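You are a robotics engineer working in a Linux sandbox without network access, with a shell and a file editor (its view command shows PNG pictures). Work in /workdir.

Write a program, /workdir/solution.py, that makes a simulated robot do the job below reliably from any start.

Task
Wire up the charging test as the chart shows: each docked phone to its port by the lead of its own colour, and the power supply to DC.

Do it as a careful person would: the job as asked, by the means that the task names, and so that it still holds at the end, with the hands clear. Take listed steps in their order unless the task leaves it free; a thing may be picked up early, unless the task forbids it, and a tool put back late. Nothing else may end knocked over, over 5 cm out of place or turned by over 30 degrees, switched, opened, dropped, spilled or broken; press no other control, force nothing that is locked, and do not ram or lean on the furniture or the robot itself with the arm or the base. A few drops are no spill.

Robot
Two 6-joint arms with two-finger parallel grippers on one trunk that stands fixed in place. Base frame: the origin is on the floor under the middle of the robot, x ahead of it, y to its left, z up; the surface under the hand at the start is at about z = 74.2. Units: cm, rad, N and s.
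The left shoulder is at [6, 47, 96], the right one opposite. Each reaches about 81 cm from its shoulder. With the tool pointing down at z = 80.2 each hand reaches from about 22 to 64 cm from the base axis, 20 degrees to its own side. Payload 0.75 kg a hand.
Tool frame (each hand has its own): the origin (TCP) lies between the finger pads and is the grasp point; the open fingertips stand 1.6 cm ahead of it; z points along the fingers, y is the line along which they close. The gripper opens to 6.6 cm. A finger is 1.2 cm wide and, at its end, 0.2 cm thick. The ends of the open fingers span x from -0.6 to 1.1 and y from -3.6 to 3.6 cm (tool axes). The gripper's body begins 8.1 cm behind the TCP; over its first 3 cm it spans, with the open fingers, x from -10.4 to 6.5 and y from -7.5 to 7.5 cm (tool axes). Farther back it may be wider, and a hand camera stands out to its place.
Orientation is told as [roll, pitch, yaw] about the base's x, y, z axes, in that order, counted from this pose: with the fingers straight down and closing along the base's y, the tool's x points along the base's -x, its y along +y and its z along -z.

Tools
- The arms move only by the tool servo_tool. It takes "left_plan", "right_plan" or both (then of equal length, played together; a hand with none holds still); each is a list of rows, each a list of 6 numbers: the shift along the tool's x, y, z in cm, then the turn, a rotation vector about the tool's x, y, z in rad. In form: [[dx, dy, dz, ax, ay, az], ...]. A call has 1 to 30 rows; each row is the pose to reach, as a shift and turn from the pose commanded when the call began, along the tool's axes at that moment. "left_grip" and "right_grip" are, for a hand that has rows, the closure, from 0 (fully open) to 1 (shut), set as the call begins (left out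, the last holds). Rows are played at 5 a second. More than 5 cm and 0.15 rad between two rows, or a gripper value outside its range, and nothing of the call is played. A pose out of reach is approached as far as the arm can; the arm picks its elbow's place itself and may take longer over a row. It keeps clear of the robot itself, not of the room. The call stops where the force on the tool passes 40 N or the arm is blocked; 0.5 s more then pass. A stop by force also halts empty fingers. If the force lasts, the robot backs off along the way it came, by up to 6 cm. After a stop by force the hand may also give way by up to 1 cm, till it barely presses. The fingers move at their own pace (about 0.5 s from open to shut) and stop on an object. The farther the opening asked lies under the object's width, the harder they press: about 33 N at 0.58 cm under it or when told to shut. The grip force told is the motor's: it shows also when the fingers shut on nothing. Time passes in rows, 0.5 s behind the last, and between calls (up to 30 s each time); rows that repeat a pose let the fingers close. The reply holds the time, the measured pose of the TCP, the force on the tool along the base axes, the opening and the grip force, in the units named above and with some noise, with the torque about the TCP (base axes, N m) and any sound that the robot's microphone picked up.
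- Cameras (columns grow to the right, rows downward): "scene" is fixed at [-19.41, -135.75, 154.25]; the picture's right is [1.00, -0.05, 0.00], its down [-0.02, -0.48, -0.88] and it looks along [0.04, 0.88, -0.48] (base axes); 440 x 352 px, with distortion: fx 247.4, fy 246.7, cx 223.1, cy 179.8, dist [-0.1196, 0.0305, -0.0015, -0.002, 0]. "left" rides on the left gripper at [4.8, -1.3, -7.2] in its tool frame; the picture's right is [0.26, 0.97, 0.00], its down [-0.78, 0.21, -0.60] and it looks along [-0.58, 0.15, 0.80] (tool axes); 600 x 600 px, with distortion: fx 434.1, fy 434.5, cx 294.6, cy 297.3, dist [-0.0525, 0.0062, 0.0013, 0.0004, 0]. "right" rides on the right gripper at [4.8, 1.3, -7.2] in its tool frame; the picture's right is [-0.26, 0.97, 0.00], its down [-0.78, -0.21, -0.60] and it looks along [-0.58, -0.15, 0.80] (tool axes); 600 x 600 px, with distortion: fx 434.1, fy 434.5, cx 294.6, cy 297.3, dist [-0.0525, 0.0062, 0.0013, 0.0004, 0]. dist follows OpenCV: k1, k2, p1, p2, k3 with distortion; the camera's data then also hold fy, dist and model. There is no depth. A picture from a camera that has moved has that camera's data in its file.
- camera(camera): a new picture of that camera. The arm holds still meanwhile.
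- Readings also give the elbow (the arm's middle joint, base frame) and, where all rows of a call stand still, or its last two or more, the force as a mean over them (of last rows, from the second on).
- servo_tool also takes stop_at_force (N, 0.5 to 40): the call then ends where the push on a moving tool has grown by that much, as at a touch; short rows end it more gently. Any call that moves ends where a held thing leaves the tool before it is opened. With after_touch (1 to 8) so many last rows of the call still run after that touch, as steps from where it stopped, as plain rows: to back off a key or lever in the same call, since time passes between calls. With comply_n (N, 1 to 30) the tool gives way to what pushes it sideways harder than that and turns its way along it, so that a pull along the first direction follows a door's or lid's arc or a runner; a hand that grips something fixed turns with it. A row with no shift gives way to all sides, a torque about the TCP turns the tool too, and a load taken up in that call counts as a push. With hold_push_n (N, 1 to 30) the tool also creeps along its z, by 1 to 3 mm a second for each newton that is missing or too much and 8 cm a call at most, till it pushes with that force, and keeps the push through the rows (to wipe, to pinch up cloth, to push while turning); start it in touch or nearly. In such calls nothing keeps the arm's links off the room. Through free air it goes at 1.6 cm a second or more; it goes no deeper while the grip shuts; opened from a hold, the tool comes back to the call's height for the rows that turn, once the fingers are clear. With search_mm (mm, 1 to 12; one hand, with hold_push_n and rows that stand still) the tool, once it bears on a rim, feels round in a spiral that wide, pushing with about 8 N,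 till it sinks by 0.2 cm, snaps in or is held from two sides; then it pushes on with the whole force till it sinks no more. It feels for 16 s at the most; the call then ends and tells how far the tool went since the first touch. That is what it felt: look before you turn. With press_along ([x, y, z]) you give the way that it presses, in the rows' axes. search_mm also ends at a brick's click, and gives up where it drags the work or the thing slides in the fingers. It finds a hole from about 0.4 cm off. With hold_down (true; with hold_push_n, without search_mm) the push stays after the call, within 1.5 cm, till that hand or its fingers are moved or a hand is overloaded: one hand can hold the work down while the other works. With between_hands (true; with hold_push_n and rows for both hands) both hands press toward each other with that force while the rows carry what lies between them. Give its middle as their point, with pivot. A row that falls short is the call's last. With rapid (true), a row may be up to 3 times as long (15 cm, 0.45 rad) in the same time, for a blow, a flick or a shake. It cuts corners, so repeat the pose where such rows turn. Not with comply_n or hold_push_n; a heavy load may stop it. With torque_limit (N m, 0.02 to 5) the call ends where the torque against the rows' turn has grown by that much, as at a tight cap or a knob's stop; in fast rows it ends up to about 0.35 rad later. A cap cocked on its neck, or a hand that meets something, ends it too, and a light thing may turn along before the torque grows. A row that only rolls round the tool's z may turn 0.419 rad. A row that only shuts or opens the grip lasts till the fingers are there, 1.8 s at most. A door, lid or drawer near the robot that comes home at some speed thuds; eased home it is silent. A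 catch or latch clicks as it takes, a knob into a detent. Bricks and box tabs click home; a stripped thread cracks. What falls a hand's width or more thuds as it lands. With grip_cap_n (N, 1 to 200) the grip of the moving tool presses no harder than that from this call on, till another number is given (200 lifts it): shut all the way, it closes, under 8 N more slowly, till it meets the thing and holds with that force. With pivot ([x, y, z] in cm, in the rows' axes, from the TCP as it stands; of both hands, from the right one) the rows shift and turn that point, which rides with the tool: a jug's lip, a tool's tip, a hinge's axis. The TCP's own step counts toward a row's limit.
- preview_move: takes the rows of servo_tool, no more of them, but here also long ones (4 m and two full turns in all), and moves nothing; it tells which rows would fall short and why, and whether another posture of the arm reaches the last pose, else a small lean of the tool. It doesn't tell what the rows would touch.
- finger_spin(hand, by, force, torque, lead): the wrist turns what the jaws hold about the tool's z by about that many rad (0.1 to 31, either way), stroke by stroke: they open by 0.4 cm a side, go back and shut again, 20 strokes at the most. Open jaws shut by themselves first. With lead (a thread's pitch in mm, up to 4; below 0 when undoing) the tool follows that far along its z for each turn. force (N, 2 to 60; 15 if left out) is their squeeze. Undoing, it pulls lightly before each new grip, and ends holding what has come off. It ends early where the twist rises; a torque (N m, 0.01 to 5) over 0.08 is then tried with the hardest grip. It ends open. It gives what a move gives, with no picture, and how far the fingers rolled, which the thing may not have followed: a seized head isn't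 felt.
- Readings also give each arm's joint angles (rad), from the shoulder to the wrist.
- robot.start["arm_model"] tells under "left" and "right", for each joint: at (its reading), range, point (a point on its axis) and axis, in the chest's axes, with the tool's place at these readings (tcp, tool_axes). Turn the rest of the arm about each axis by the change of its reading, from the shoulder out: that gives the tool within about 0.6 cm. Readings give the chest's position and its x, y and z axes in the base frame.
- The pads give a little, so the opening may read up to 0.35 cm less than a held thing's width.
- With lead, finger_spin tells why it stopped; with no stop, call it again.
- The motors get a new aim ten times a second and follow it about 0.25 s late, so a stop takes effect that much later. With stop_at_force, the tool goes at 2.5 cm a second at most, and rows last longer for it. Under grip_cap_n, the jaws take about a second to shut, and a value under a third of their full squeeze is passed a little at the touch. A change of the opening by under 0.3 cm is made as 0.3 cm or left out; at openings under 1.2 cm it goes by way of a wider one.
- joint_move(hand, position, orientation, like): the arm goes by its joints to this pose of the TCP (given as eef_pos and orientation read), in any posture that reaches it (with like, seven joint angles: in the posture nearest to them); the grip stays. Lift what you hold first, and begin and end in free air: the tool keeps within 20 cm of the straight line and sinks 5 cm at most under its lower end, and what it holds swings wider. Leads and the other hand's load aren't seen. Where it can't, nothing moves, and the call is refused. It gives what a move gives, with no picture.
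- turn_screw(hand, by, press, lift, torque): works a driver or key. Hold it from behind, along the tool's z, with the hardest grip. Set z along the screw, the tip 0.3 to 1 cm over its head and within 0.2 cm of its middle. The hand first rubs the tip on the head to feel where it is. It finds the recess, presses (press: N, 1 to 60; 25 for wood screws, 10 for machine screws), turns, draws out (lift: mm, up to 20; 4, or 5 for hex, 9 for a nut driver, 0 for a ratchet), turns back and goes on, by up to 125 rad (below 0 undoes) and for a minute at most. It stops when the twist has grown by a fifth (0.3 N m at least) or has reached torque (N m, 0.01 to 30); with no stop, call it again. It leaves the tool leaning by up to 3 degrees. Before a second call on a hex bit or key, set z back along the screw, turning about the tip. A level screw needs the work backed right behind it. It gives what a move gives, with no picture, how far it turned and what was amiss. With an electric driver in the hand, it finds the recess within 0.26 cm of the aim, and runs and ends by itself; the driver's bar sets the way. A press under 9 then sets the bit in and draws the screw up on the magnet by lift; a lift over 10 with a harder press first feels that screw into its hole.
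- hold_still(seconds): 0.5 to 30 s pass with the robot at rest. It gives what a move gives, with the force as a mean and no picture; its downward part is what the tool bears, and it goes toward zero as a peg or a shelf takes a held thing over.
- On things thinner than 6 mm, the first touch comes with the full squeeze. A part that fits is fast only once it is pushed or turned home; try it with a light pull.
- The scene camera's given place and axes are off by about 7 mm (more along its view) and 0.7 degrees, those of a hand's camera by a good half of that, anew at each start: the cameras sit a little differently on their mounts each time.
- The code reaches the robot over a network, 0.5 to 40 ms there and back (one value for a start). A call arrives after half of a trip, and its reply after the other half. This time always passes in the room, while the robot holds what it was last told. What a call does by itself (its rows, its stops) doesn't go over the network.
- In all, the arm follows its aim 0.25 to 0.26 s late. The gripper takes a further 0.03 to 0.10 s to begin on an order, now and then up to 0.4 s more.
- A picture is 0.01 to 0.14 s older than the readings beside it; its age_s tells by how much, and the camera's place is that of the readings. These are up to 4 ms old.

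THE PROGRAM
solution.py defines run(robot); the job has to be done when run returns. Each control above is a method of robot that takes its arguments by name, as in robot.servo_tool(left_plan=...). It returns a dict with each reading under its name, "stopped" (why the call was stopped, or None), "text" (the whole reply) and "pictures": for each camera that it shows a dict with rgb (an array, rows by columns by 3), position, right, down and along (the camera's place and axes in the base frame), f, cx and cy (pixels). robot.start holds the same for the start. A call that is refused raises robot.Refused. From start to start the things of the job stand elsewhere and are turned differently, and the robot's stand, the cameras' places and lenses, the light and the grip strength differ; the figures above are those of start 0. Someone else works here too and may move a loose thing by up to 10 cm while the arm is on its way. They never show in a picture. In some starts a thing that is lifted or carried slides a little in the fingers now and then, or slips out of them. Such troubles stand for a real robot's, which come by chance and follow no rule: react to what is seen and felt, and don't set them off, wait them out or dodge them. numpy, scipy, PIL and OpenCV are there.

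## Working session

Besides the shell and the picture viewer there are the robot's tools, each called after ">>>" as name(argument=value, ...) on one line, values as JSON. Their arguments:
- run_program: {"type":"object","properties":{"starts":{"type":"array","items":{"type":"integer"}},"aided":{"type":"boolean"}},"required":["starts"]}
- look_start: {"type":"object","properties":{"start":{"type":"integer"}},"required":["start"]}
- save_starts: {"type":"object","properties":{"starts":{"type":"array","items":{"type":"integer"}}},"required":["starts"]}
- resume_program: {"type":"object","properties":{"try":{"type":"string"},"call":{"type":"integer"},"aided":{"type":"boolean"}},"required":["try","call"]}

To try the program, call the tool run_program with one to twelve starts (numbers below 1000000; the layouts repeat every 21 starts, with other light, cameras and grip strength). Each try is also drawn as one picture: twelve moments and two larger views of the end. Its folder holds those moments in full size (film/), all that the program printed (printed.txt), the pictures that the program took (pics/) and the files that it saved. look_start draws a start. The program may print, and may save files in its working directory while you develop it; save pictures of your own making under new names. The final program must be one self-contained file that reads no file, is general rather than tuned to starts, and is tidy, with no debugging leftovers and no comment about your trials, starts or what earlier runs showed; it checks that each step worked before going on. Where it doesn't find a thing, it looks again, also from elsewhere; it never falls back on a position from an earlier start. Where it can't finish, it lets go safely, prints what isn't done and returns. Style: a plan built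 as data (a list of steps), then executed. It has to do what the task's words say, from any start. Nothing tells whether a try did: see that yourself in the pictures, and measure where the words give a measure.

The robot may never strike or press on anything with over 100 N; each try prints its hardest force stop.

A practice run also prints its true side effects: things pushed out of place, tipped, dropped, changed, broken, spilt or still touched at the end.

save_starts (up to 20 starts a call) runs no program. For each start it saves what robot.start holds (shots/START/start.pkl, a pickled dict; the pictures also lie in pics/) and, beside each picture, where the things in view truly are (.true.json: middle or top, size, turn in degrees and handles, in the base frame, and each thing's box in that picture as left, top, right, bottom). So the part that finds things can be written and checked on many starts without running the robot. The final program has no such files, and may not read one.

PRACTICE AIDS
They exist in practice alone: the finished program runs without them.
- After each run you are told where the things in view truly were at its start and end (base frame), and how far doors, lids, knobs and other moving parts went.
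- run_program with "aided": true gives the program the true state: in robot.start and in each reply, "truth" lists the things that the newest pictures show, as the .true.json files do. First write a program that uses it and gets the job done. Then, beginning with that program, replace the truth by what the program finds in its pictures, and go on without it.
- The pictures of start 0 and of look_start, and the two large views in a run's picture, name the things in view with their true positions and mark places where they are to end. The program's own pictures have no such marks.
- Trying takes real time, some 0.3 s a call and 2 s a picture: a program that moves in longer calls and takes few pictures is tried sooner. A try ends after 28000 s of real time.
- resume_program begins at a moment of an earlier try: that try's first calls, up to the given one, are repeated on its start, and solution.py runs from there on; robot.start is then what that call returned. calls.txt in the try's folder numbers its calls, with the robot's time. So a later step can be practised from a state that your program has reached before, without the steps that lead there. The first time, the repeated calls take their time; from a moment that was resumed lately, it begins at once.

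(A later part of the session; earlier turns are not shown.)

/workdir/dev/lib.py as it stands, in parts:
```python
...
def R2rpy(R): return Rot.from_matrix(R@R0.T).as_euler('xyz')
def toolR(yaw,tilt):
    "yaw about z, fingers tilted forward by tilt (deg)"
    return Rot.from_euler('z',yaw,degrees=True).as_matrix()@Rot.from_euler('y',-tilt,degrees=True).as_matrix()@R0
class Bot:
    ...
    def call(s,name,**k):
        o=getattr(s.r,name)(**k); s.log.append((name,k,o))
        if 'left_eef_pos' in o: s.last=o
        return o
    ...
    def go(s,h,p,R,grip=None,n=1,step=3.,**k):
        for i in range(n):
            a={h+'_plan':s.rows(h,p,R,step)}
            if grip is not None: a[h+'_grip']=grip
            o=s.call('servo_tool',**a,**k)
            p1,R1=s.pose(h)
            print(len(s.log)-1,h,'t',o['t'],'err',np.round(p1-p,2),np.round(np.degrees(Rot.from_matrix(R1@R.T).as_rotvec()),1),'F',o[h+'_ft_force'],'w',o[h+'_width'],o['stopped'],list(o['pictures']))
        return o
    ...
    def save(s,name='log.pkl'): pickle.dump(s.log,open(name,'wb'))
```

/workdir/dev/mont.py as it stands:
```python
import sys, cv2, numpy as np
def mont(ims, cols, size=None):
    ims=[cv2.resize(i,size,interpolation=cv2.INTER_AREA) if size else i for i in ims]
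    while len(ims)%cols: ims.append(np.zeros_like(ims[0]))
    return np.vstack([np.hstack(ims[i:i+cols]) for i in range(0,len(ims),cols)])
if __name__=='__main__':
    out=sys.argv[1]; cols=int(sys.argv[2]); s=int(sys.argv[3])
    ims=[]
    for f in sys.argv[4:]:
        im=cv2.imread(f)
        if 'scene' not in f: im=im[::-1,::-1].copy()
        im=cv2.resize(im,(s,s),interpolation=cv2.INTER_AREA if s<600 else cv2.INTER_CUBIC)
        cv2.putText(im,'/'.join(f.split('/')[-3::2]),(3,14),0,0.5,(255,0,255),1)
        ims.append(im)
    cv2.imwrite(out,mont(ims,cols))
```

View /workdir/dev/m1.png

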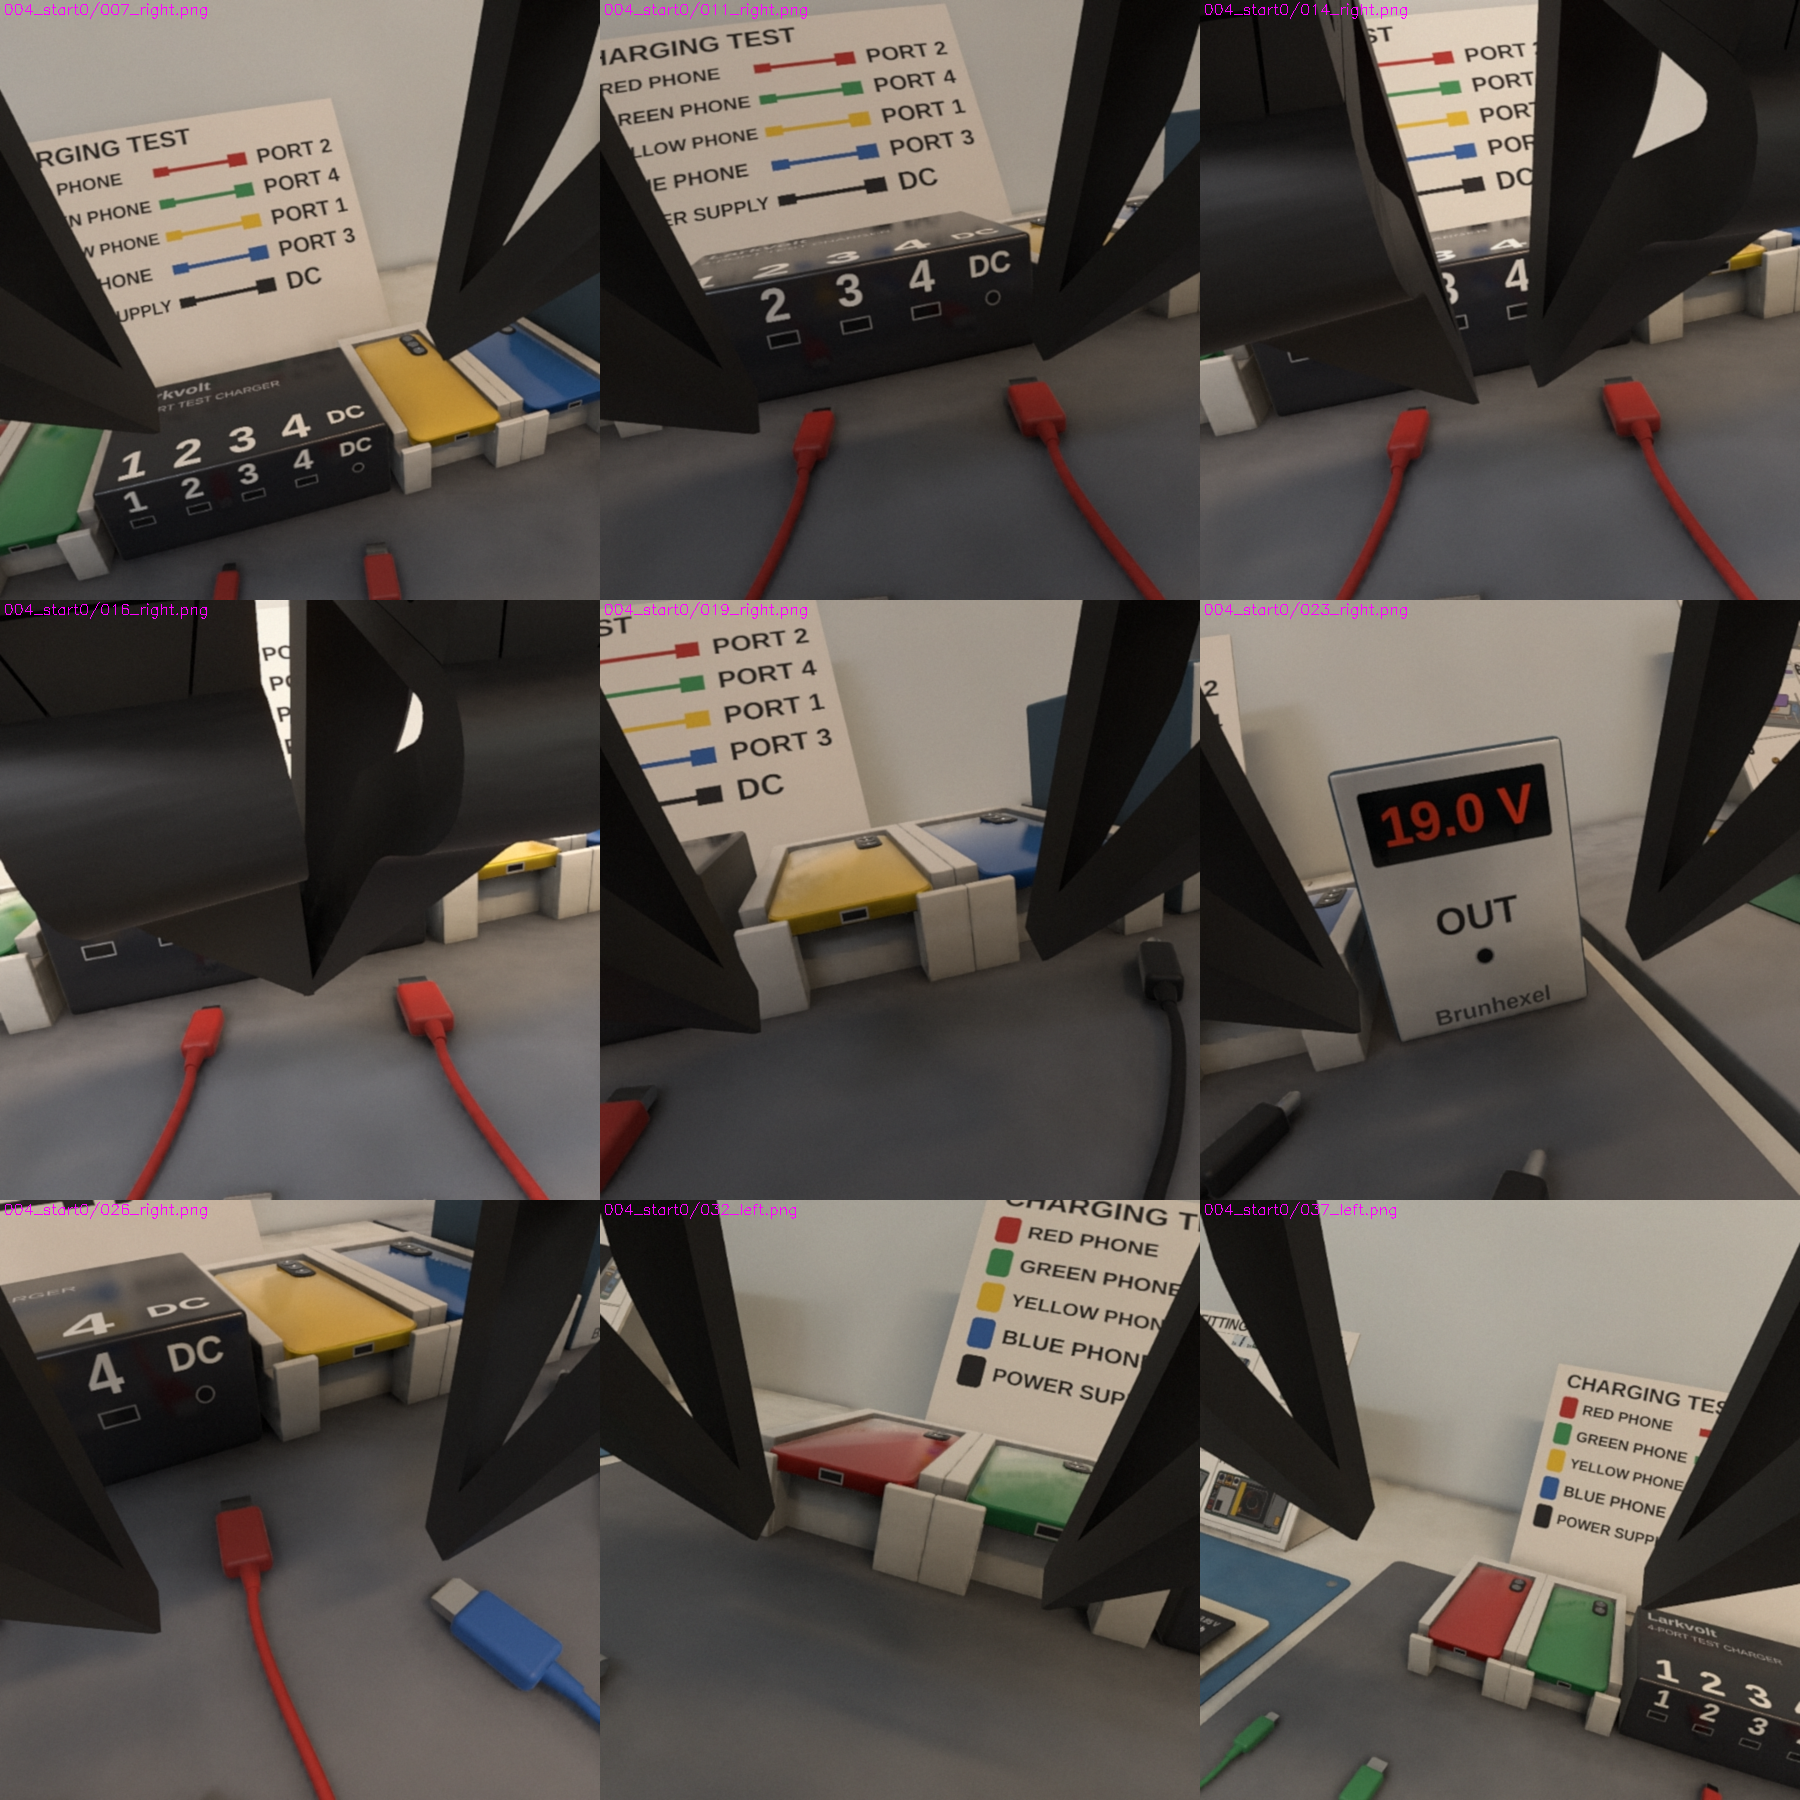

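```bash
cd /workdir; cat > dev/zoom.py <<'E'
import sys,cv2,numpy as np
def zoom(f,x0,y0,x1,y1,k,gam=0.7,grid=20):
    im=cv2.imread(f)[::-1,::-1] if isinstance(f,str) else f
    c=im[y0:y1,x0:x1]; c=(255*(c/255.)**gam).astype(np.uint8)
    c=cv2.resize(c,None,fx=k,fy=k,interpolation=cv2.INTER_CUBIC)
    if grid:
      for x in range((x0//grid+1)*grid,x1,grid):
        X=int((x-x0+.5)*k); cv2.line(c,(X,0),(X,6),(255,0,255),1); cv2.putText(c,str(x),(X-12,18),0,.4,(255,0,255),1)
      for y in range((y0//grid+1)*grid,y1,grid):
        Y=int((y-y0+.5)*k); cv2.line(c,(0,Y),(6,Y),(255,0,255),1); cv2.putText(c,str(y),(8,Y+4),0,.4,(255,0,255),1)
    return c
E
python3 - <<'E'
import sys; sys.path.insert(0,'dev')
from zoom import *
P='runs/004_start0/pics/'
a=zoom(P+'019_right.png',120,200,450,430,3); b=zoom(P+'026_right.png',80,30,410,260,3)
c=zoom(P+'032_left.png',150,190,480,420,3); d=zoom(P+'026_right.png',200,280,530,510,3)
cv2.imwrite('dev/z.png',np.vstack([np.hstack([a,b]),np.hstack([c,d])]))
E
```

```text
(no output)
```

View /workdir/dev/z.png

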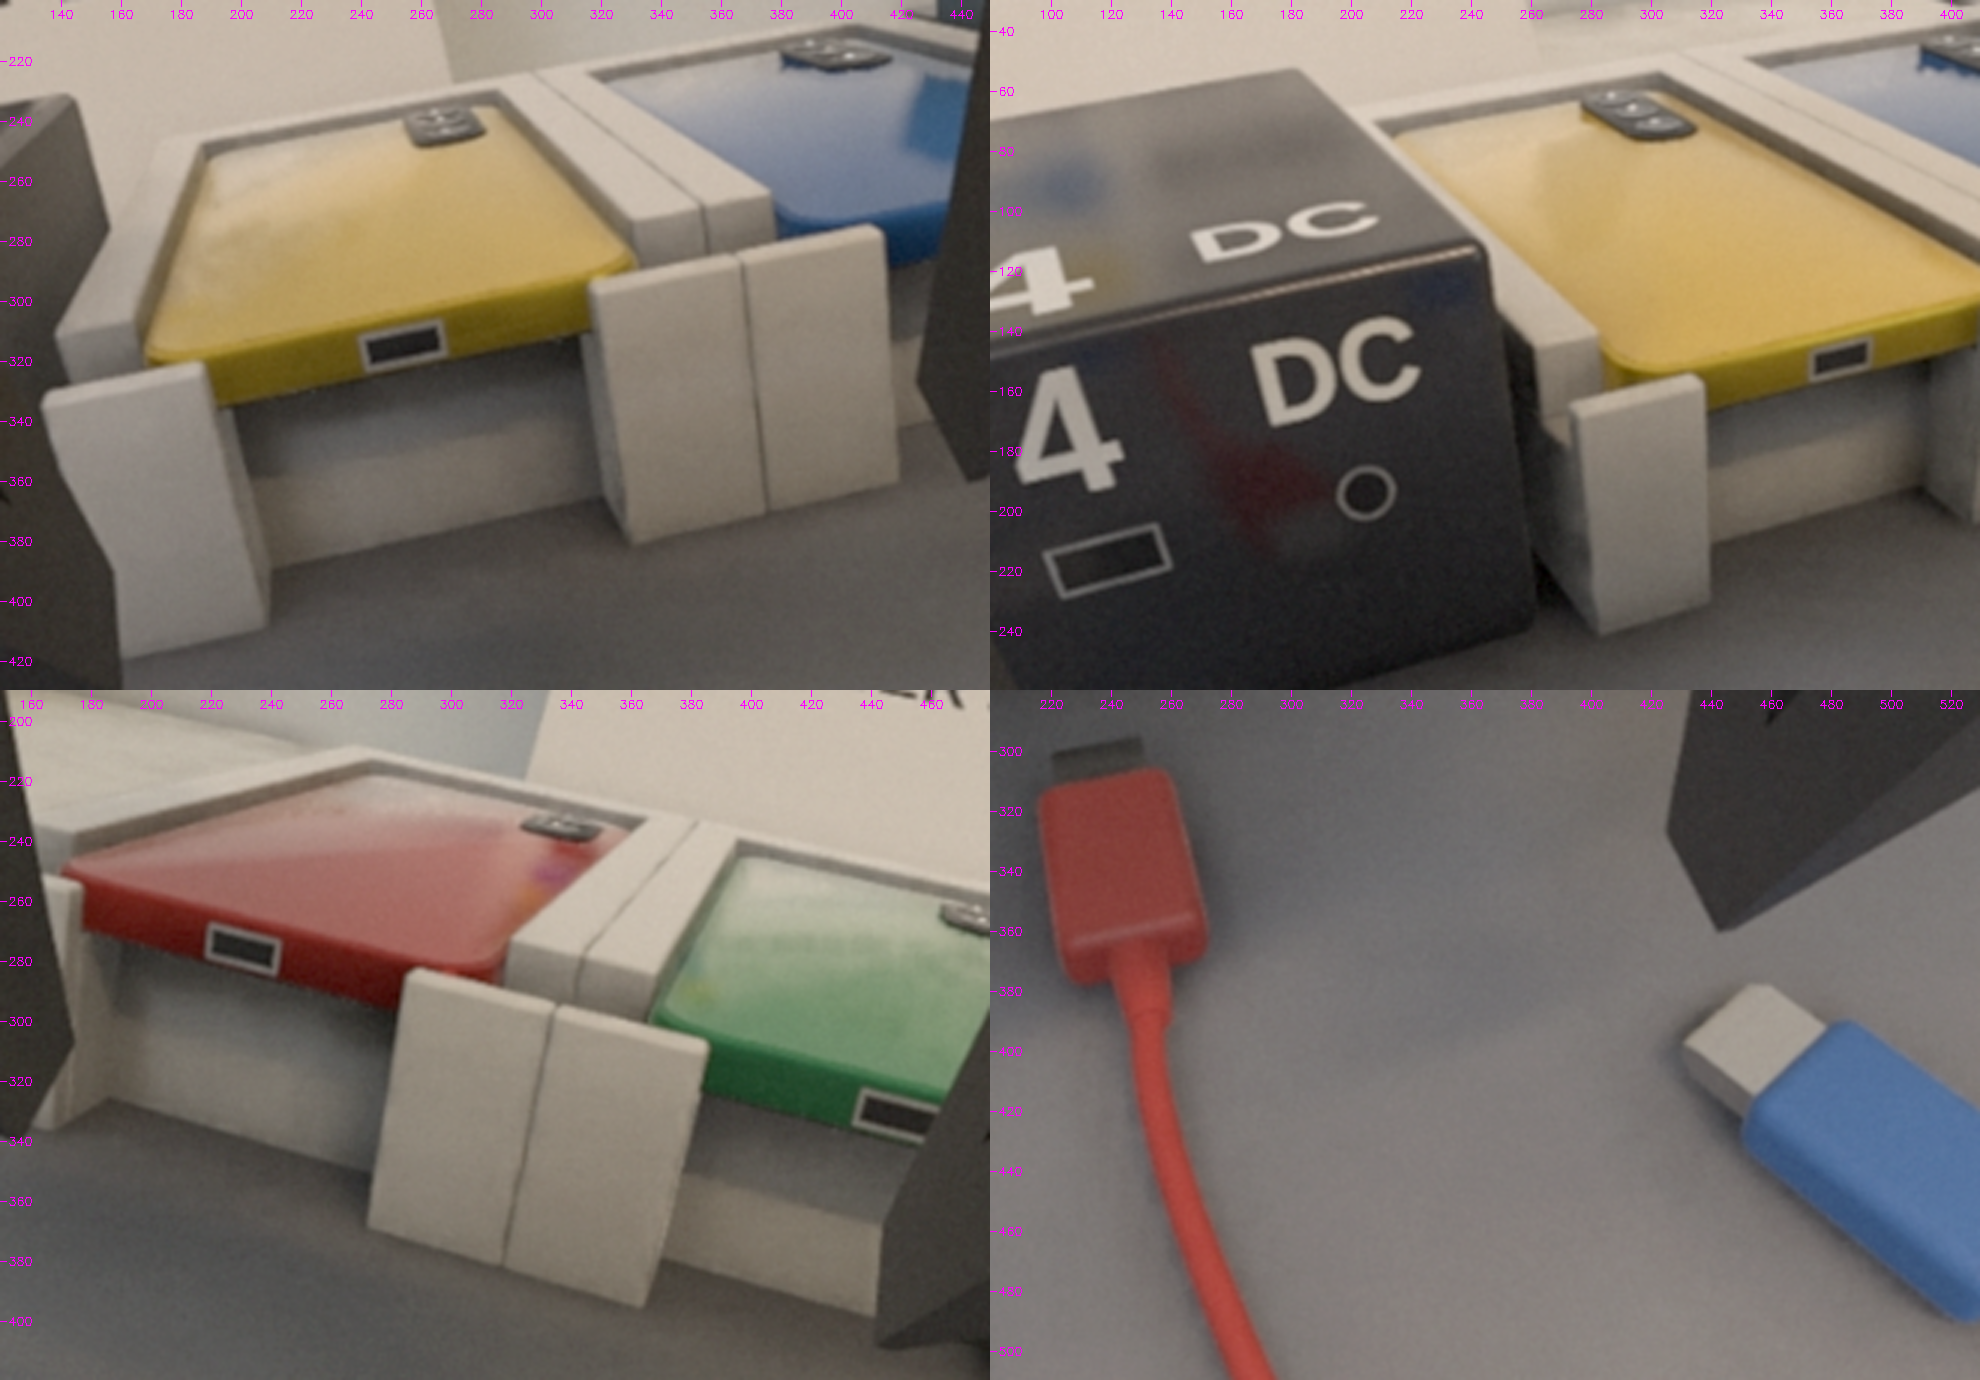

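```bash
cd /workdir; cat > dev/ba0.py <<'E'
import json,numpy as np,cv2
from scipy.optimize import least_squares
from scipy.spatial.transform import Rotation as Rot
P='runs/004_start0/pics/'
def cam(n):
    j=json.load(open(P+n+'.json')); j['R']=np.array([j['right'],j['down'],j['along']]).T; j['p']=np.array(j['position']); return j
def proj(c,R,p,X):
    x=(X-p)@R; a,b=x[:,0]/x[:,2],x[:,1]/x[:,2]; k1,k2,p1,p2,_=c['dist']; r=a*a+b*b; d=1+k1*r+k2*r*r
    return np.c_[c['f']*(a*d+2*p1*a*b+p2*(r+2*a*a))+c['cx'],c['fy']*(b*d+p1*(r+2*b*b)+2*p2*a*b)+c['cy']]
par=dict(sw=.5,sh=.25,px=-.3,pin=2.7,pout=4.5,ph=3.8,rx=.5,rin=3.5,rh=4.4,rb=14.3,cx=0,cw=9.5,ch=6,cb=10,p1=7.2,p2=3.6,p3=0,p4=-3.6,dc=-7.2,pz=3.4,pw=.7,pph=.3,ox=0,oy=-34,oz=3.4,sl=-29,sr=-39,st=12)
z=lambda x0,y0,ox,oy:(lambda x,y:(x0+(x-ox)/3-.5,y0+(y-oy)/3-.5))
a=z(120,200,0,0); b=z(80,30,990,0); c=z(150,190,0,690)
obs={'019_right':[('0,-14.5+sw,3.4+sh',a(359,334)),('0,-14.5-sw,3.4+sh',a(441,319)),('0,-14.5-sw,3.4-sh',a(447,357)),('0,-14.5+sw,3.4-sh',a(366,373)),
('px,-14.5+pout,ph',a(42,405)),('px,-14.5+pin,ph',a(208,375)),('px,-14.5+pin,0',a(265,628)),('px,-14.5-pin,ph',a(591,292)),('px,-19,ph',a(740,260)),('px,-23.5+pin,ph',a(884,234)),
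('px,-14.5-pin,0',a(633,546)),('px,-19,0',a(766,513)),('px,-23.5+pin,0',a(899,483)),('rx,-14.5-rin,rh',a(634,222)),('rx,-19,rh',a(700,207)),('rx,-23.5+rin,rh',a(771,192)),('rb,-14.5-rin,rh',a(497,90)),('rb,-14.5+rin,rh',a(201,144)),('rb,-23.5+rin,rh',a(588,74)),('cb,-cw,ch',a(72,94))],
'026_right':[('0,-14.5+sw,3.4+sh',b(1809,350)),('0,-14.5-sw,3.4+sh',b(1871,336)),('0,-14.5-sw,3.4-sh',b(1873,367)),('0,-14.5+sw,3.4-sh',b(1812,383)),
('px,-14.5+pout,ph',b(1574,414)),('px,-14.5+pin,ph',b(1704,383)),('px,-14.5+pin,0',b(1709,599)),('px,-14.5+pout,0',b(1601,636)),('cx,dc,pz',b(1366,493)),
('cx,p4+pw,pz+pph',b(1042,551)),('cx,p4-pw,pz+pph',b(1160,522)),('cx,p4-pw,pz-pph',b(1174,569)),('cx,p4+pw,pz-pph',b(1060,600)),('cx,-cw,ch',b(1487,246)),('cx,-cw,0',b(1536,626)),('cb,-cw,ch',b(1298,67)),('rb,-14.5-rin,rh',b(1658,71)),('rb,-14.5+rin,rh',b(1373,120)),('rx,-14.5+rin,rh',b(1597,331))],
'032_left':[('0,23.5+sw,3.4+sh',c(209,921)),('0,23.5-sw,3.4+sh',c(283,939)),('0,23.5-sw,3.4-sh',c(279,977)),('0,23.5+sw,3.4-sh',c(204,957)),('0,14.5+sw,3.4+sh',c(859,1086)),('0,14.5+sw,3.4-sh',c(851,1125)),
('px,23.5-pin,ph',c(405,976)),('px,19,ph',c(556,1010)),('px,14.5+pin,ph',c(709,1046)),('px,23.5-pin,0',c(366,1226)),('px,19,0',c(503,1266)),('px,14.5+pin,0',c(644,1308)),('px,23.5+pin,0',c(52,1130)),('rx,23.5-rin,rh',c(507,941)),('rx,14.5+rin,rh',c(655,975)),('rb,23.5+rin,rh',c(372,759)),('rb,23.5-rin,rh',c(646,818)),('rb,14.5+rin,rh',c(736,836))],
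'007_right':[('cx,p1,pz',(143,522)),('cx,p2,pz',(199,508)),('cx,p3,pz',(253,494)),('cx,p4,pz',(306,481)),('cx,dc,pz',(358,467)),('0,-14.5,3.4',(461,437)),('0,-23.5,3.4',(575,405)),('0,14.5,3.4',(18,549)),('cx,cw,ch',(96,491)),('cx,cw,0',(123,560)),('cx,-cw,0',(392,490)),('px,-14.5+pout,0',(405,493)),('px,-14.5-pin,0',(497,466)),('px,-23.5+pin,0',(544,453)),('px,14.5-pin,0',(78,580)),('rb,-14.5+rin,rh',(353,343))],
'011_right':[('cx,p2,pz',(184,339)),('cx,p3,pz',(256,325)),('cx,p4,pz',(326,311)),('cx,dc,pz',(393,297)),('cx,-cw,ch',(429,230)),('cb,-cw,ch',(358,212)),('cb,cw,ch',(104,257)),('px,-14.5-pin,0',(567,319))],
'023_right':[('ox,oy,oz',(285,355)),('ox,sl,st',(128,173)),('ox,sr,st',(361,136)),('ox,sl,0',(201,441)),('ox,sr,0',(388,398)),('px,-23.5-pin,0',(122,471)),('px,-23.5-pout,0',(166,459))],
}
names=list(par); cams={n:cam(n) for n in obs}
Rr=Rot.from_euler('z',-7.1,degrees=True).as_matrix(); O=np.array([60.5,-7.5,74.2])-7.1*Rr[:,0]
def res(x,show=False):
    d=dict(zip(names,x)); r=[]
    for i,(n,o) in enumerate(obs.items()):
        e=x[len(names)+6*i:][:6]; c=cams[n]
        X=np.array([eval(s,dict(d)) for s,_ in o],float)@Rr.T+O
        uv=599-np.array([u for _,u in o]); q=proj(c,Rot.from_rotvec(e[3:]).as_matrix()@c['R'],c['p']+e[:3],X)-uv
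        r+=[q.ravel(),e[:3]/.7,e[3:]/.05]
        if show: print(n,np.round(e[:3],2),np.round(np.degrees(e[3:]),1),'rms',np.round(q.std(),2),np.abs(q).max().round(1))
    r.append((x[:len(names)]-np.array(list(par.values())))/3); r.append([d['ox']/.5])
    return np.concatenate(r)
s=least_squares(res,np.r_[list(par.values()),np.zeros(6*len(obs))],loss='soft_l1'); res(s.x,True)
print({k:float(round(v,2)) for k,v in zip(names,s.x)})
E
python3 dev/ba0.py
```

```text
019_right [-0.32 -0.21  0.  ] [-0.2 -0.2  1.2] rms 0.64 2.0
026_right [-0.34 -0.06  0.18] [-0.1 -0.4  1.1] rms 0.54 1.5
032_left [ 0.56  0.28 -0.3 ] [-0.6  0.8  4. ] rms 0.56 1.5
007_right [0.   0.22 0.07] [-0.6 -0.1  0.9] rms 1.06 2.8
011_right [-0.24  0.29 -0.46] [-0.7 -1.2  0.3] rms 0.79 2.5
023_right [-1.13 -0.38  0.69] [-0.3  0.8  1.7] rms 0.65 1.5
{'sw': 0.55, 'sh': 0.27, 'px': -0.38, 'pin': 2.51, 'pout': 4.48, 'ph': 3.74, 'rx': 1.24, 'rin': 3.45, 'rh': 4.1, 'rb': 14.32, 'cx': 0.24, 'cw': 9.16, 'ch': 6.05, 'cb': 11.35, 'p1': 7.14, 'p2': 3.62, 'p3': 0.13, 'p4': -3.4, 'dc': -6.97, 'pz': 3.0, 'pw': 0.77, 'pph': 0.37, 'ox': 0.39, 'oy': -33.7, 'oz': 3.24, 'sl': -29.36, 'sr': -38.02, 'st': 11.47}
```

```bash
cd /workdir; cat > solution.py <<'E'
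import sys, os
sys.path.insert(0,'/workdir/dev')
from lib import *
def run(robot):
    b=Bot(robot)
    tilt=30
    def tcp(p,R): return np.array(p)-R@np.array([0.0,0,1.6])
    R=toolR(-19,tilt); a=np.array([np.cos(np.radians(-18)),np.sin(np.radians(-18)),0])
    g=np.array([47.5,-12.3,74.4])-0.5*a
    b.go('left',[40,12,84],toolR(-60,30),n=2)
    b.go('right',tcp(g+[0,0,3],R),R,grip=0.5,n=3); b.cam('right')
    b.go('right',tcp(g+[0,0,1],R),R,n=2); b.cam('right'); b.cam('left')
    for i in range(4):
        d=R.T@np.array([0,0,-.3])
        o=b.call('servo_tool',right_plan=[list(d)+[0,0,0]]*3); print(o['right_eef_pos'],o['right_ft_force'])
    b.cam('right'); b.cam('left')
    o=b.call('servo_tool',right_plan=[[0]*6]*4,right_grip=1); print(o['right_eef_pos'],o['right_ft_force'],o['right_width'],o['right_grasp_force'])
    b.cam('right'); b.cam('left')
    b.go('right',tcp(g+[0,0,3.5],R),R,n=1); b.cam('right'); b.cam('left')
    R=toolR(-8,tilt); a=np.array([np.cos(np.radians(-7)),np.sin(np.radians(-7)),0]); l=np.array([-a[1],a[0],0])
    s=np.array([60.5,-7.5,74.2+3.0])-6.86*a+3.6*l+[.3,-.1,0]
    b.go('right',tcp(s-6*a,R),R,n=3); b.cam('right'); b.cam('left')
    b.go('right',tcp(s-3.3*a,R),R,n=3); b.cam('right'); b.cam('left')
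    b.save()
E
```

```text
(no output)
```

>>> run_program(starts=[0])

```text
start 0: the program ran to its end; ended at 24 s after 32 calls; force stops 0; side effects: red lead b is still touched; picture: runs/005_start0/film.png
truly, at the start (base frame, cm): red lead middle [38.0, -4.5, 74.4]; red slim plug middle [49.9, -3.6, 74.6], turned -108.0 degrees; red wide plug middle [47.2, -12.2, 74.6], turned -108.0 degrees; green lead middle [35.2, 26.4, 74.4]; green slim plug middle [46.9, 28.8, 74.6], turned -100.0 degrees; green wide plug middle [45.4, 20.0, 74.6], turned -100.0 degrees; yellow lead middle [31.2, 4.6, 74.3]; yellow slim plug middle [43.2, 5.4, 74.6], turned -109.0 degrees; yellow wide plug middle [40.0, -3.4, 74.7], turned -107.0 degrees; blue lead middle [28.0, -13.7, 74.3]; blue slim plug middle [38.3, -7.6, 74.6], turned -83.0 degrees; blue wide plug middle [39.5, -16.7, 74.6], turned -82.0 degrees; black lead middle [35.1, -27.1, 74.4]; black round plug middle [46.5, -30.9, 74.7], turned -131.0 degrees; black round plug middle [40.7, -37.7, 74.7], turned -131.0 degrees; docked phone middle [58.7, -21.9, 77.6], turned -97.0 degrees
truly, at the end (base frame, cm): red lead middle [40.0, -2.2, 75.1]; red slim plug middle [49.9, -3.6, 74.6], turned -108.0 degrees; red wide plug middle [51.4, -2.5, 77.1], turned -97.0 degrees; yellow lead middle [31.2, 4.6, 74.3]; yellow slim plug middle [43.2, 5.4, 74.6], turned -109.0 degrees; yellow wide plug middle [40.0, -3.4, 74.7], turned -107.0 degrees; blue lead middle [28.8, -11.6, 74.4]; blue slim plug middle [39.7, -6.2, 74.7], turned -102.0 degrees; black lead middle [35.1, -27.1, 74.4]; docked phone middle [62.3, 6.9, 77.6], turned -97.0 degrees; docked phone middle [58.7, -21.9, 77.6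], turned -97.0 degrees; docked phone middle [63.4, 15.8, 77.6], turned -97.0 degrees; docked phone middle [57.6, -30.8, 77.6], turned -97.0 degrees; wiring chart middle [82.3, -6.5, 87.3], turned -95.0 degrees
1 left t 3.1 err [-0.13 -0.42  0.76] [-0.5 -0.4 -0.4] F [-0.1, -0.3, 1.6] w 6.59 None []
2 left t 4.1 err [ 0.03 -0.02  0.03] [-0.2  0.1  0.3] F [-0.3, 0.1, 1.4] w 6.59 None []
3 right t 6.8 err [-0.14 -0.5   0.06] [-0.4  0.1 -0.1] F [-2.1, -2.7, 1.7] w 3.29 None []
4 right t 7.7 err [0.15 0.09 0.08] [ 0.2 -0.3 -0.1] F [-2.8, -3.5, 1.2] w 3.29 None []
5 right t 8.7 err [0.06 0.24 0.05] [ 0.3 -0.3  0. ] F [-1.8, -2.6, 1.6] w 3.29 None []
7 right t 9.6 err [-0.2   0.15  0.04] [-0.1  0.5 -0. ] F [-1.4, -2.4, 1.7] w 3.29 None []
8 right t 10.5 err [0.15 0.12 0.08] [ 0.1 -0.2  0.1] F [-2.0, -0.9, 1.6] w 3.29 None []
[46.53, -11.66, 76.72] [-0.4, 0.0, 1.0]
[46.42, -11.76, 76.32] [-0.8, -1.3, 1.9]
[46.43, -11.79, 76.1] [-2.4, -2.9, 2.6]
[46.44, -11.76, 76.09] [-5.0, -2.7, 7.5]
[46.46, -11.79, 76.09] [-4.7, -3.4, 7.1] 1.59 33.1
20 right t 17.9 err [-0.21 -0.27 -1.67] [-0.8  0.8  0.2] F [3.0, 3.9, -3.2] w 1.59 None []
23 right t 19.5 err [0.03 0.09 1.13] [ 0.6 -0.3 -0.2] F [-3.1, -5.5, 0.7] w 1.59 None []
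24 right t 20.4 err [0.02 0.09 0.02] [0.1 0.1 0.2] F [-4.2, -4.9, 0.9] w 1.59 None []
25 right t 21.3 err [0.06 0.1  0.05] [ 0.2 -0.1  0.2] F [0.5, 1.1, 1.1] w 1.59 None []
28 right t 22.3 err [ 0.01 -0.36 -0.06] [-0.2  0.  -0.6] F [-2.6, -3.8, 0.8] w 1.59 None []
29 right t 23.2 err [ 0.13  0.08 -0.03] [-0.2  0.   0.1] F [-4.8, -6.1, 1.3] w 1.59 None []
30 right t 24.1 err [ 0.12  0.12 -0.06] [-0.1 -0.   0.2] F [1.2, 1.4, -0.3] w 1.59 None []
```

```bash
cd /workdir; P=runs/005_start0/pics; ls $P/*.png | xargs -n1 basename | tr '\n' ' '; R=($(ls $P/*right.png)); L=($(ls $P/*left.png)); python3 dev/mont.py dev/m1.png 3 600 ${R[2]} ${R[4]} ${L[3]} ${R[6]} ${R[7]} ${L[6]}
```

```text
000_left.png 000_right.png 000_scene.png 007_right.png 010_right.png 011_left.png 017_right.png 018_left.png 020_right.png 021_left.png 024_right.png 025_left.png 029_right.png 030_left.png 035_right.png 036_left.png 
```

View /workdir/dev/m1.png

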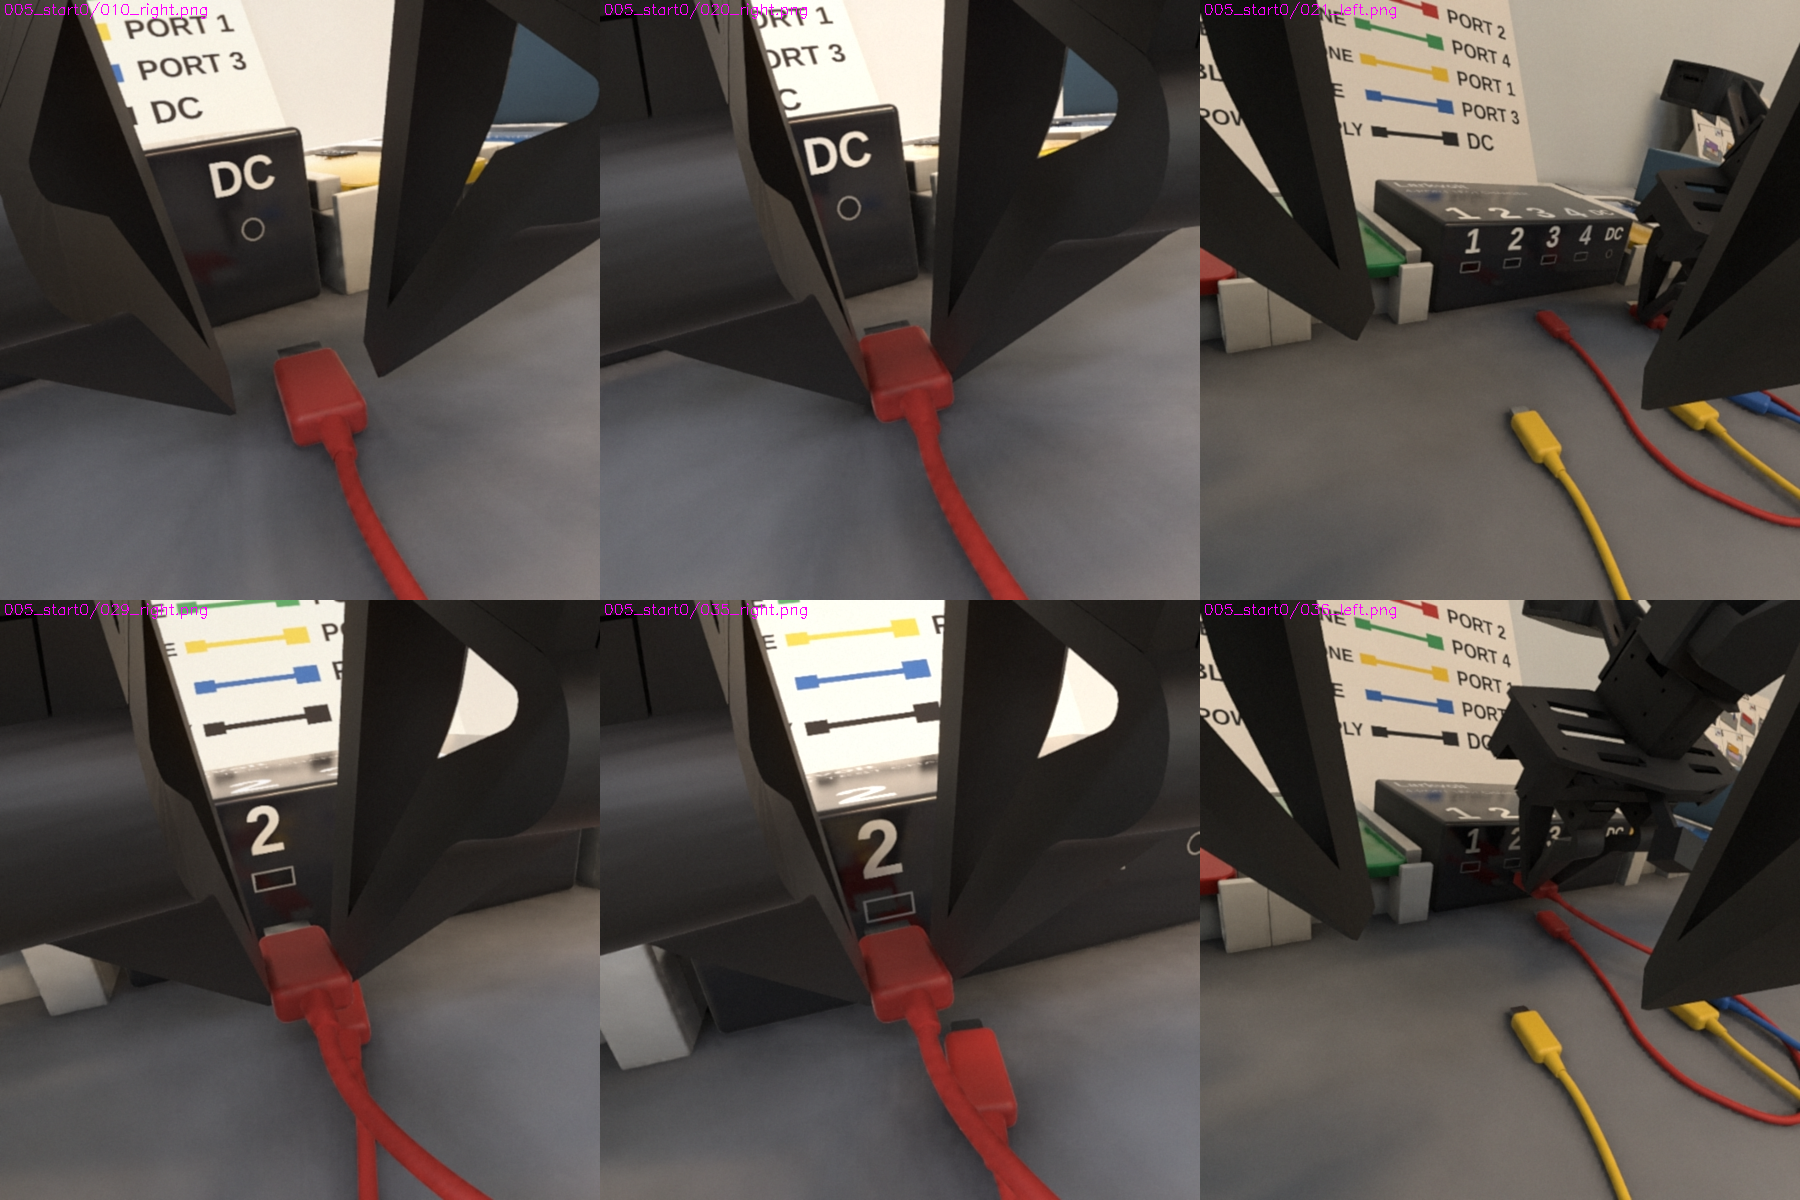

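```bash
cd /workdir; cat > solution.py <<'E'
import sys, os
sys.path.insert(0,'/workdir/dev')
from lib import *
def sh(o): print(o['t'],o['right_eef_pos'],o['right_orientation'],o['right_ft_force'],o['right_width'],o['stopped'],{k:v for k,v in o.items() if not k.startswith(('left','right','chest')) and k not in('t','text','pictures','stopped','arm_model')}, [l for l in o['text'].split('\n') if not l.startswith(('left_','right_','chest','t:'))])
def run(robot):
    b=Bot(robot); sh(robot.start)
    f=np.array([-np.cos(np.radians(30)),0,np.sin(np.radians(30))])
    o=b.call('servo_tool',right_plan=[[0]*6]*10,hold_push_n=20,search_mm=5,press_along=list(f)); sh(o)
    b.cam('right'); b.cam('left')
    o=b.call('servo_tool',right_plan=[[0]*6]*10,hold_push_n=28,press_along=list(f)); sh(o)
    b.cam('right'); b.cam('left')
    o=b.call('servo_tool',right_plan=[[0]*6]*3,right_grip=.6); sh(o)
    b.cam('right')
    o=b.call('servo_tool',right_plan=[[0,0,-2,0,0,0],[0,0,-4,0,0,0],[0,0,-4,0,0,0]]); sh(o)
    b.cam('right'); b.cam('left')
    b.save()
E
```

```text
(no output)
```

>>> resume_program(try="runs/005_start0", call=32)

```text
start 0: the program ran to its end; ended at 47 s after 11 calls; force stops 0; side effects: none; picture: runs/006_start0/film.png
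truly, at the start (base frame, cm): red lead middle [38.0, -4.5, 74.4]; red slim plug middle [49.9, -3.6, 74.6], turned -108.0 degrees; red wide plug middle [47.2, -12.2, 74.6], turned -108.0 degrees; green lead middle [35.2, 26.4, 74.4]; green slim plug middle [46.9, 28.8, 74.6], turned -100.0 degrees; green wide plug middle [45.4, 20.0, 74.6], turned -100.0 degrees; yellow lead middle [31.2, 4.6, 74.3]; yellow slim plug middle [43.2, 5.4, 74.6], turned -109.0 degrees; yellow wide plug middle [40.0, -3.4, 74.7], turned -107.0 degrees; blue lead middle [28.0, -13.7, 74.3]; blue slim plug middle [38.3, -7.6, 74.6], turned -83.0 degrees; blue wide plug middle [39.5, -16.7, 74.6], turned -82.0 degrees; black lead middle [35.1, -27.1, 74.4]; black round plug middle [46.5, -30.9, 74.7], turned -131.0 degrees; black round plug middle [40.7, -37.7, 74.7], turned -131.0 degrees; docked phone middle [58.7, -21.9, 77.6], turned -97.0 degrees
truly, at the end (base frame, cm): red lead middle [41.0, -1.9, 75.2]; red slim plug middle [49.9, -3.6, 74.6], turned -108.0 degrees; red wide plug middle [52.9, 0.0, 77.4], turned -76.0 degrees; yellow lead middle [31.2, 4.7, 74.3]; yellow slim plug middle [43.2, 5.4, 74.6], turned -109.0 degrees; yellow wide plug middle [40.0, -3.3, 74.7], turned -107.0 degrees; blue lead middle [29.4, -11.1, 74.4]; blue slim plug middle [41.0, -5.2, 74.6], turned -96.0 degrees; black lead middle [35.1, -27.1, 74.4]; docked phone middle [62.3, 6.9, 77.6], turned -97.0 degrees; docked phone middle [58.7, -21.9, 77.6], turned -97.0 degrees; docked phone middle [63.4, 15.8, 77.6], turned -97.0 degrees; wiring chart middle [82.3, -6.5, 87.3], turned -95.0 degrees; docked phone middle [57.6, -30.8, 77.6], turned -97.0 degrees
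24.2 [50.47, -2.56, 78.54] [-0.002, -0.524, -0.136] [2.1, 1.2, 0.7] 1.59 None {'taken': ''} ['taken']
42.5 [51.33, -1.73, 78.58] [-0.005, -0.489, -0.092] [-13.6, -5.8, -2.4] 1.59 None {'the right tool went since the first touch': [0.05, 0.14, 0.25]} ["right joints allow a turn about the tool's z of: [1.745, -4.189]", 'the right tool went since the first touch: [0.05, 0.14, 0.25]']
44.5 [52.07, 0.27, 78.65] [0.007, -0.489, -0.049] [-10.6, 7.0, 4.7] 1.59 None {} ['right hand out of reach, approached as far as the arm can: row 6 (row 6: joint 2 at its end (1 is at the shoulder); short by 0.0 cm and 0.0 rad)', "right joints allow a turn about the tool's z of: [1.92, -4.014]"]
45.7 [53.1, -0.3, 78.59] [0.014, -0.503, -0.054] [0.2, 14.0, -0.2] 2.67 None {} ["right joints allow a turn about the tool's z of: [1.92, -4.014]"]
46.9 [52.91, -2.36, 80.94] [-0.012, -0.496, -0.087] [3.9, 11.6, -3.2] 2.54 None {} ["right joints allow a turn about the tool's z of: [1.92, -4.014]"]
```

```bash
cd /workdir; P=runs/006_start0/pics; ls $P/*.png | xargs -n1 basename | tr '\n' ' '; R=($(ls $P/*right.png)); L=($(ls $P/*left.png)); n=${#R[@]}; python3 dev/mont.py dev/m1.png 3 500 ${R[n-4]} ${R[n-3]} ${R[n-1]}
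```

```text
037_left.png 040_right.png 041_left.png 043_right.png 044_left.png 046_right.png 048_right.png 049_left.png 
```

View /workdir/dev/m1.png

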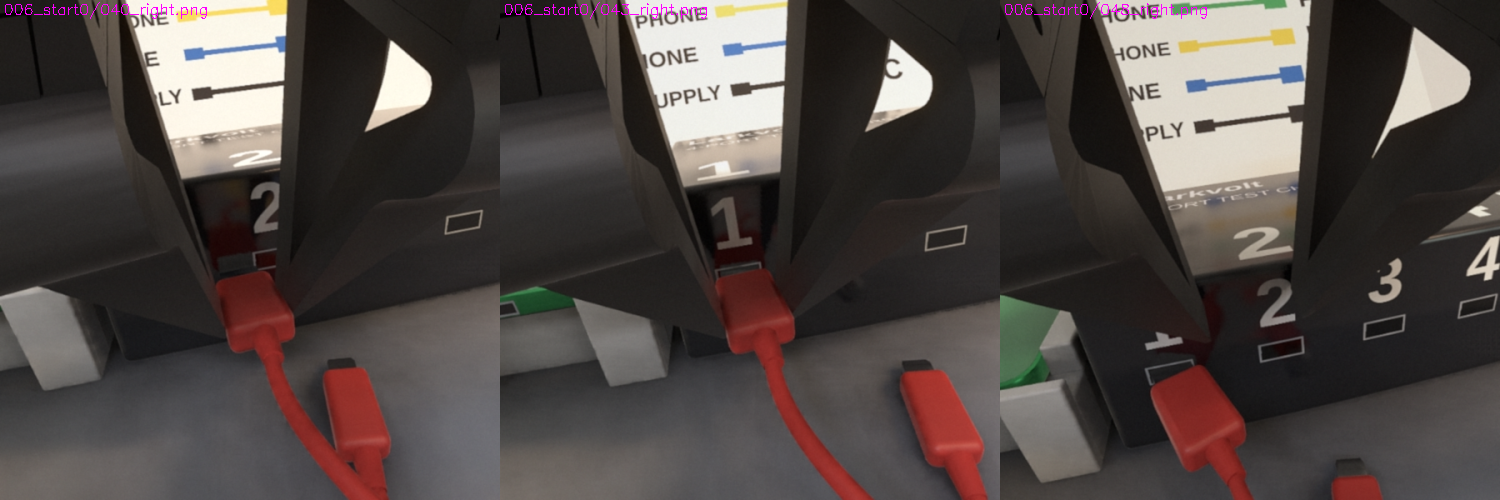

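```bash
cd /workdir; cat >> dev/lib.py <<'E'
class Kin:
    def __init__(s,m,chest=(0,0,96.)):
        k=[i for i,a in enumerate(m['axis']) if np.linalg.norm(a)>.5]; s.k=k
        s.q0=np.array(m['at'])[k]; s.ax=np.array(m['axis'])[k]; s.ax/=np.linalg.norm(s.ax,axis=1)[:,None]
        s.pt=np.array(m['point'])[k]+chest; s.tcp=np.array(m['tcp'])+chest; s.R=Rot.from_matrix(np.array(m['tool_axes']).T).as_matrix(); s.rng=np.array(m['range'])[k]
    def fk(s,q):
        R=np.eye(3); t=np.zeros(3); A=[];P=[]
        for a,p,d in zip(s.ax,s.pt,q-s.q0):
            A.append(R@a); P.append(R@p+t); r=Rot.from_rotvec(a*d).as_matrix(); t=t+R@(p-r@p); R=R@r
        p=R@s.tcp+t; A=np.array(A); J=np.vstack([np.cross(A,p-np.array(P)).T,A.T])
        return p,R@s.R,J
    def ik(s,p,R,q):
        q=np.array(q,float)
        for i in range(30):
            p1,R1,J=s.fk(q); e=np.r_[p-p1,Rot.from_matrix(R@R1.T).as_rotvec()]
            if np.abs(e).max()<1e-6: break
            q=q+np.clip(np.linalg.solve(J,e),-.3,.3)
        return q
E
cat > solution.py <<'E'
import sys, os, json
sys.path.insert(0,'/workdir/dev')
from lib import *
def run(robot):
    b=Bot(robot); rng=np.random.default_rng(1); rec=[]; cmd={}
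    ph=[t for t in robot.start['truth'] if t['name']=='docked phone']
    t=ph[0]; yaw=t['yaw']+90; a=np.array([np.cos(np.radians(yaw)),np.sin(np.radians(yaw)),0]); l=np.array([-a[1],a[0],0])
    c=np.array(t['centre']); off=min([-23.5,-14.5,14.5,23.5],key=lambda o:abs((c-o*l)[1]))
    O=c-off*l-7.1*a; O[2]=74.2; print(O,yaw)
    def goto(h,p,R,grip=None,hold=1):
        p0,Rm=cmd[h]; d=Rm.T@(p-p0); w=Rot.from_matrix(Rm.T@R).as_rotvec()
        n=int(max(1,np.ceil(np.linalg.norm(d)/3),np.ceil(np.linalg.norm(w)/.1)))
        rows=[list(map(float,np.r_[d,w]*(i+1)/n)) for i in range(n)]; rows+=[rows[-1]]*hold
        k={h+'_plan':rows}
        if grip is not None: k[h+'_grip']=grip
        o=b.call('servo_tool',**k); cmd[h]=(p,R); rec.append((h,p,R,o))
        if o['stopped'] or 'reach' in o['text']: print(o['text'])
    def cam(h): rec.append((h,*cmd[h],b.cam(h)))
    for h,s in(('left',1),('right',-1)):
        p=np.array([30,s*35,100.]); R=toolR(0,10)
        o=b.call('joint_move',hand=h,position=list(p),orientation=list(R2rpy(R))); cmd[h]=(p,R); rec.append((h,p,R,o)); print(o['t'],o[h+'_eef_pos'],o[h+'_orientation'])
    for h,s,ys in(('left',1,[23.5,14.5,5]),('right',-1,[-33.5,-19,-5])):
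        for y in ys:
            for X,Z,ti,dy in((-18,22,10,0),(-14,12,20,20),(-12,7,30,-15),(-6,6,30,0)):
                R=toolR(yaw+dy,ti); p=O+X*a+(y-dy*.15)*l+[0,0,Z]
                goto(h,p,R); cam(h)
            for i in range(14):
                p=p+rng.normal(size=3)*[.15,.15,.15]*(1+2*(i%3==0)); R=Rot.from_rotvec(rng.normal(size=3)*.008).as_matrix()@R
                goto(h,p,R,hold=1)
                if i%4==3: cam(h)
            goto(h,p,R,hold=10)
        goto(h,np.array([30,s*35,100.]),toolR(0,10))
    pickle.dump((robot.start,O,yaw,rec),open('rec.pkl','wb'))
E
```

```text
(no output)
```

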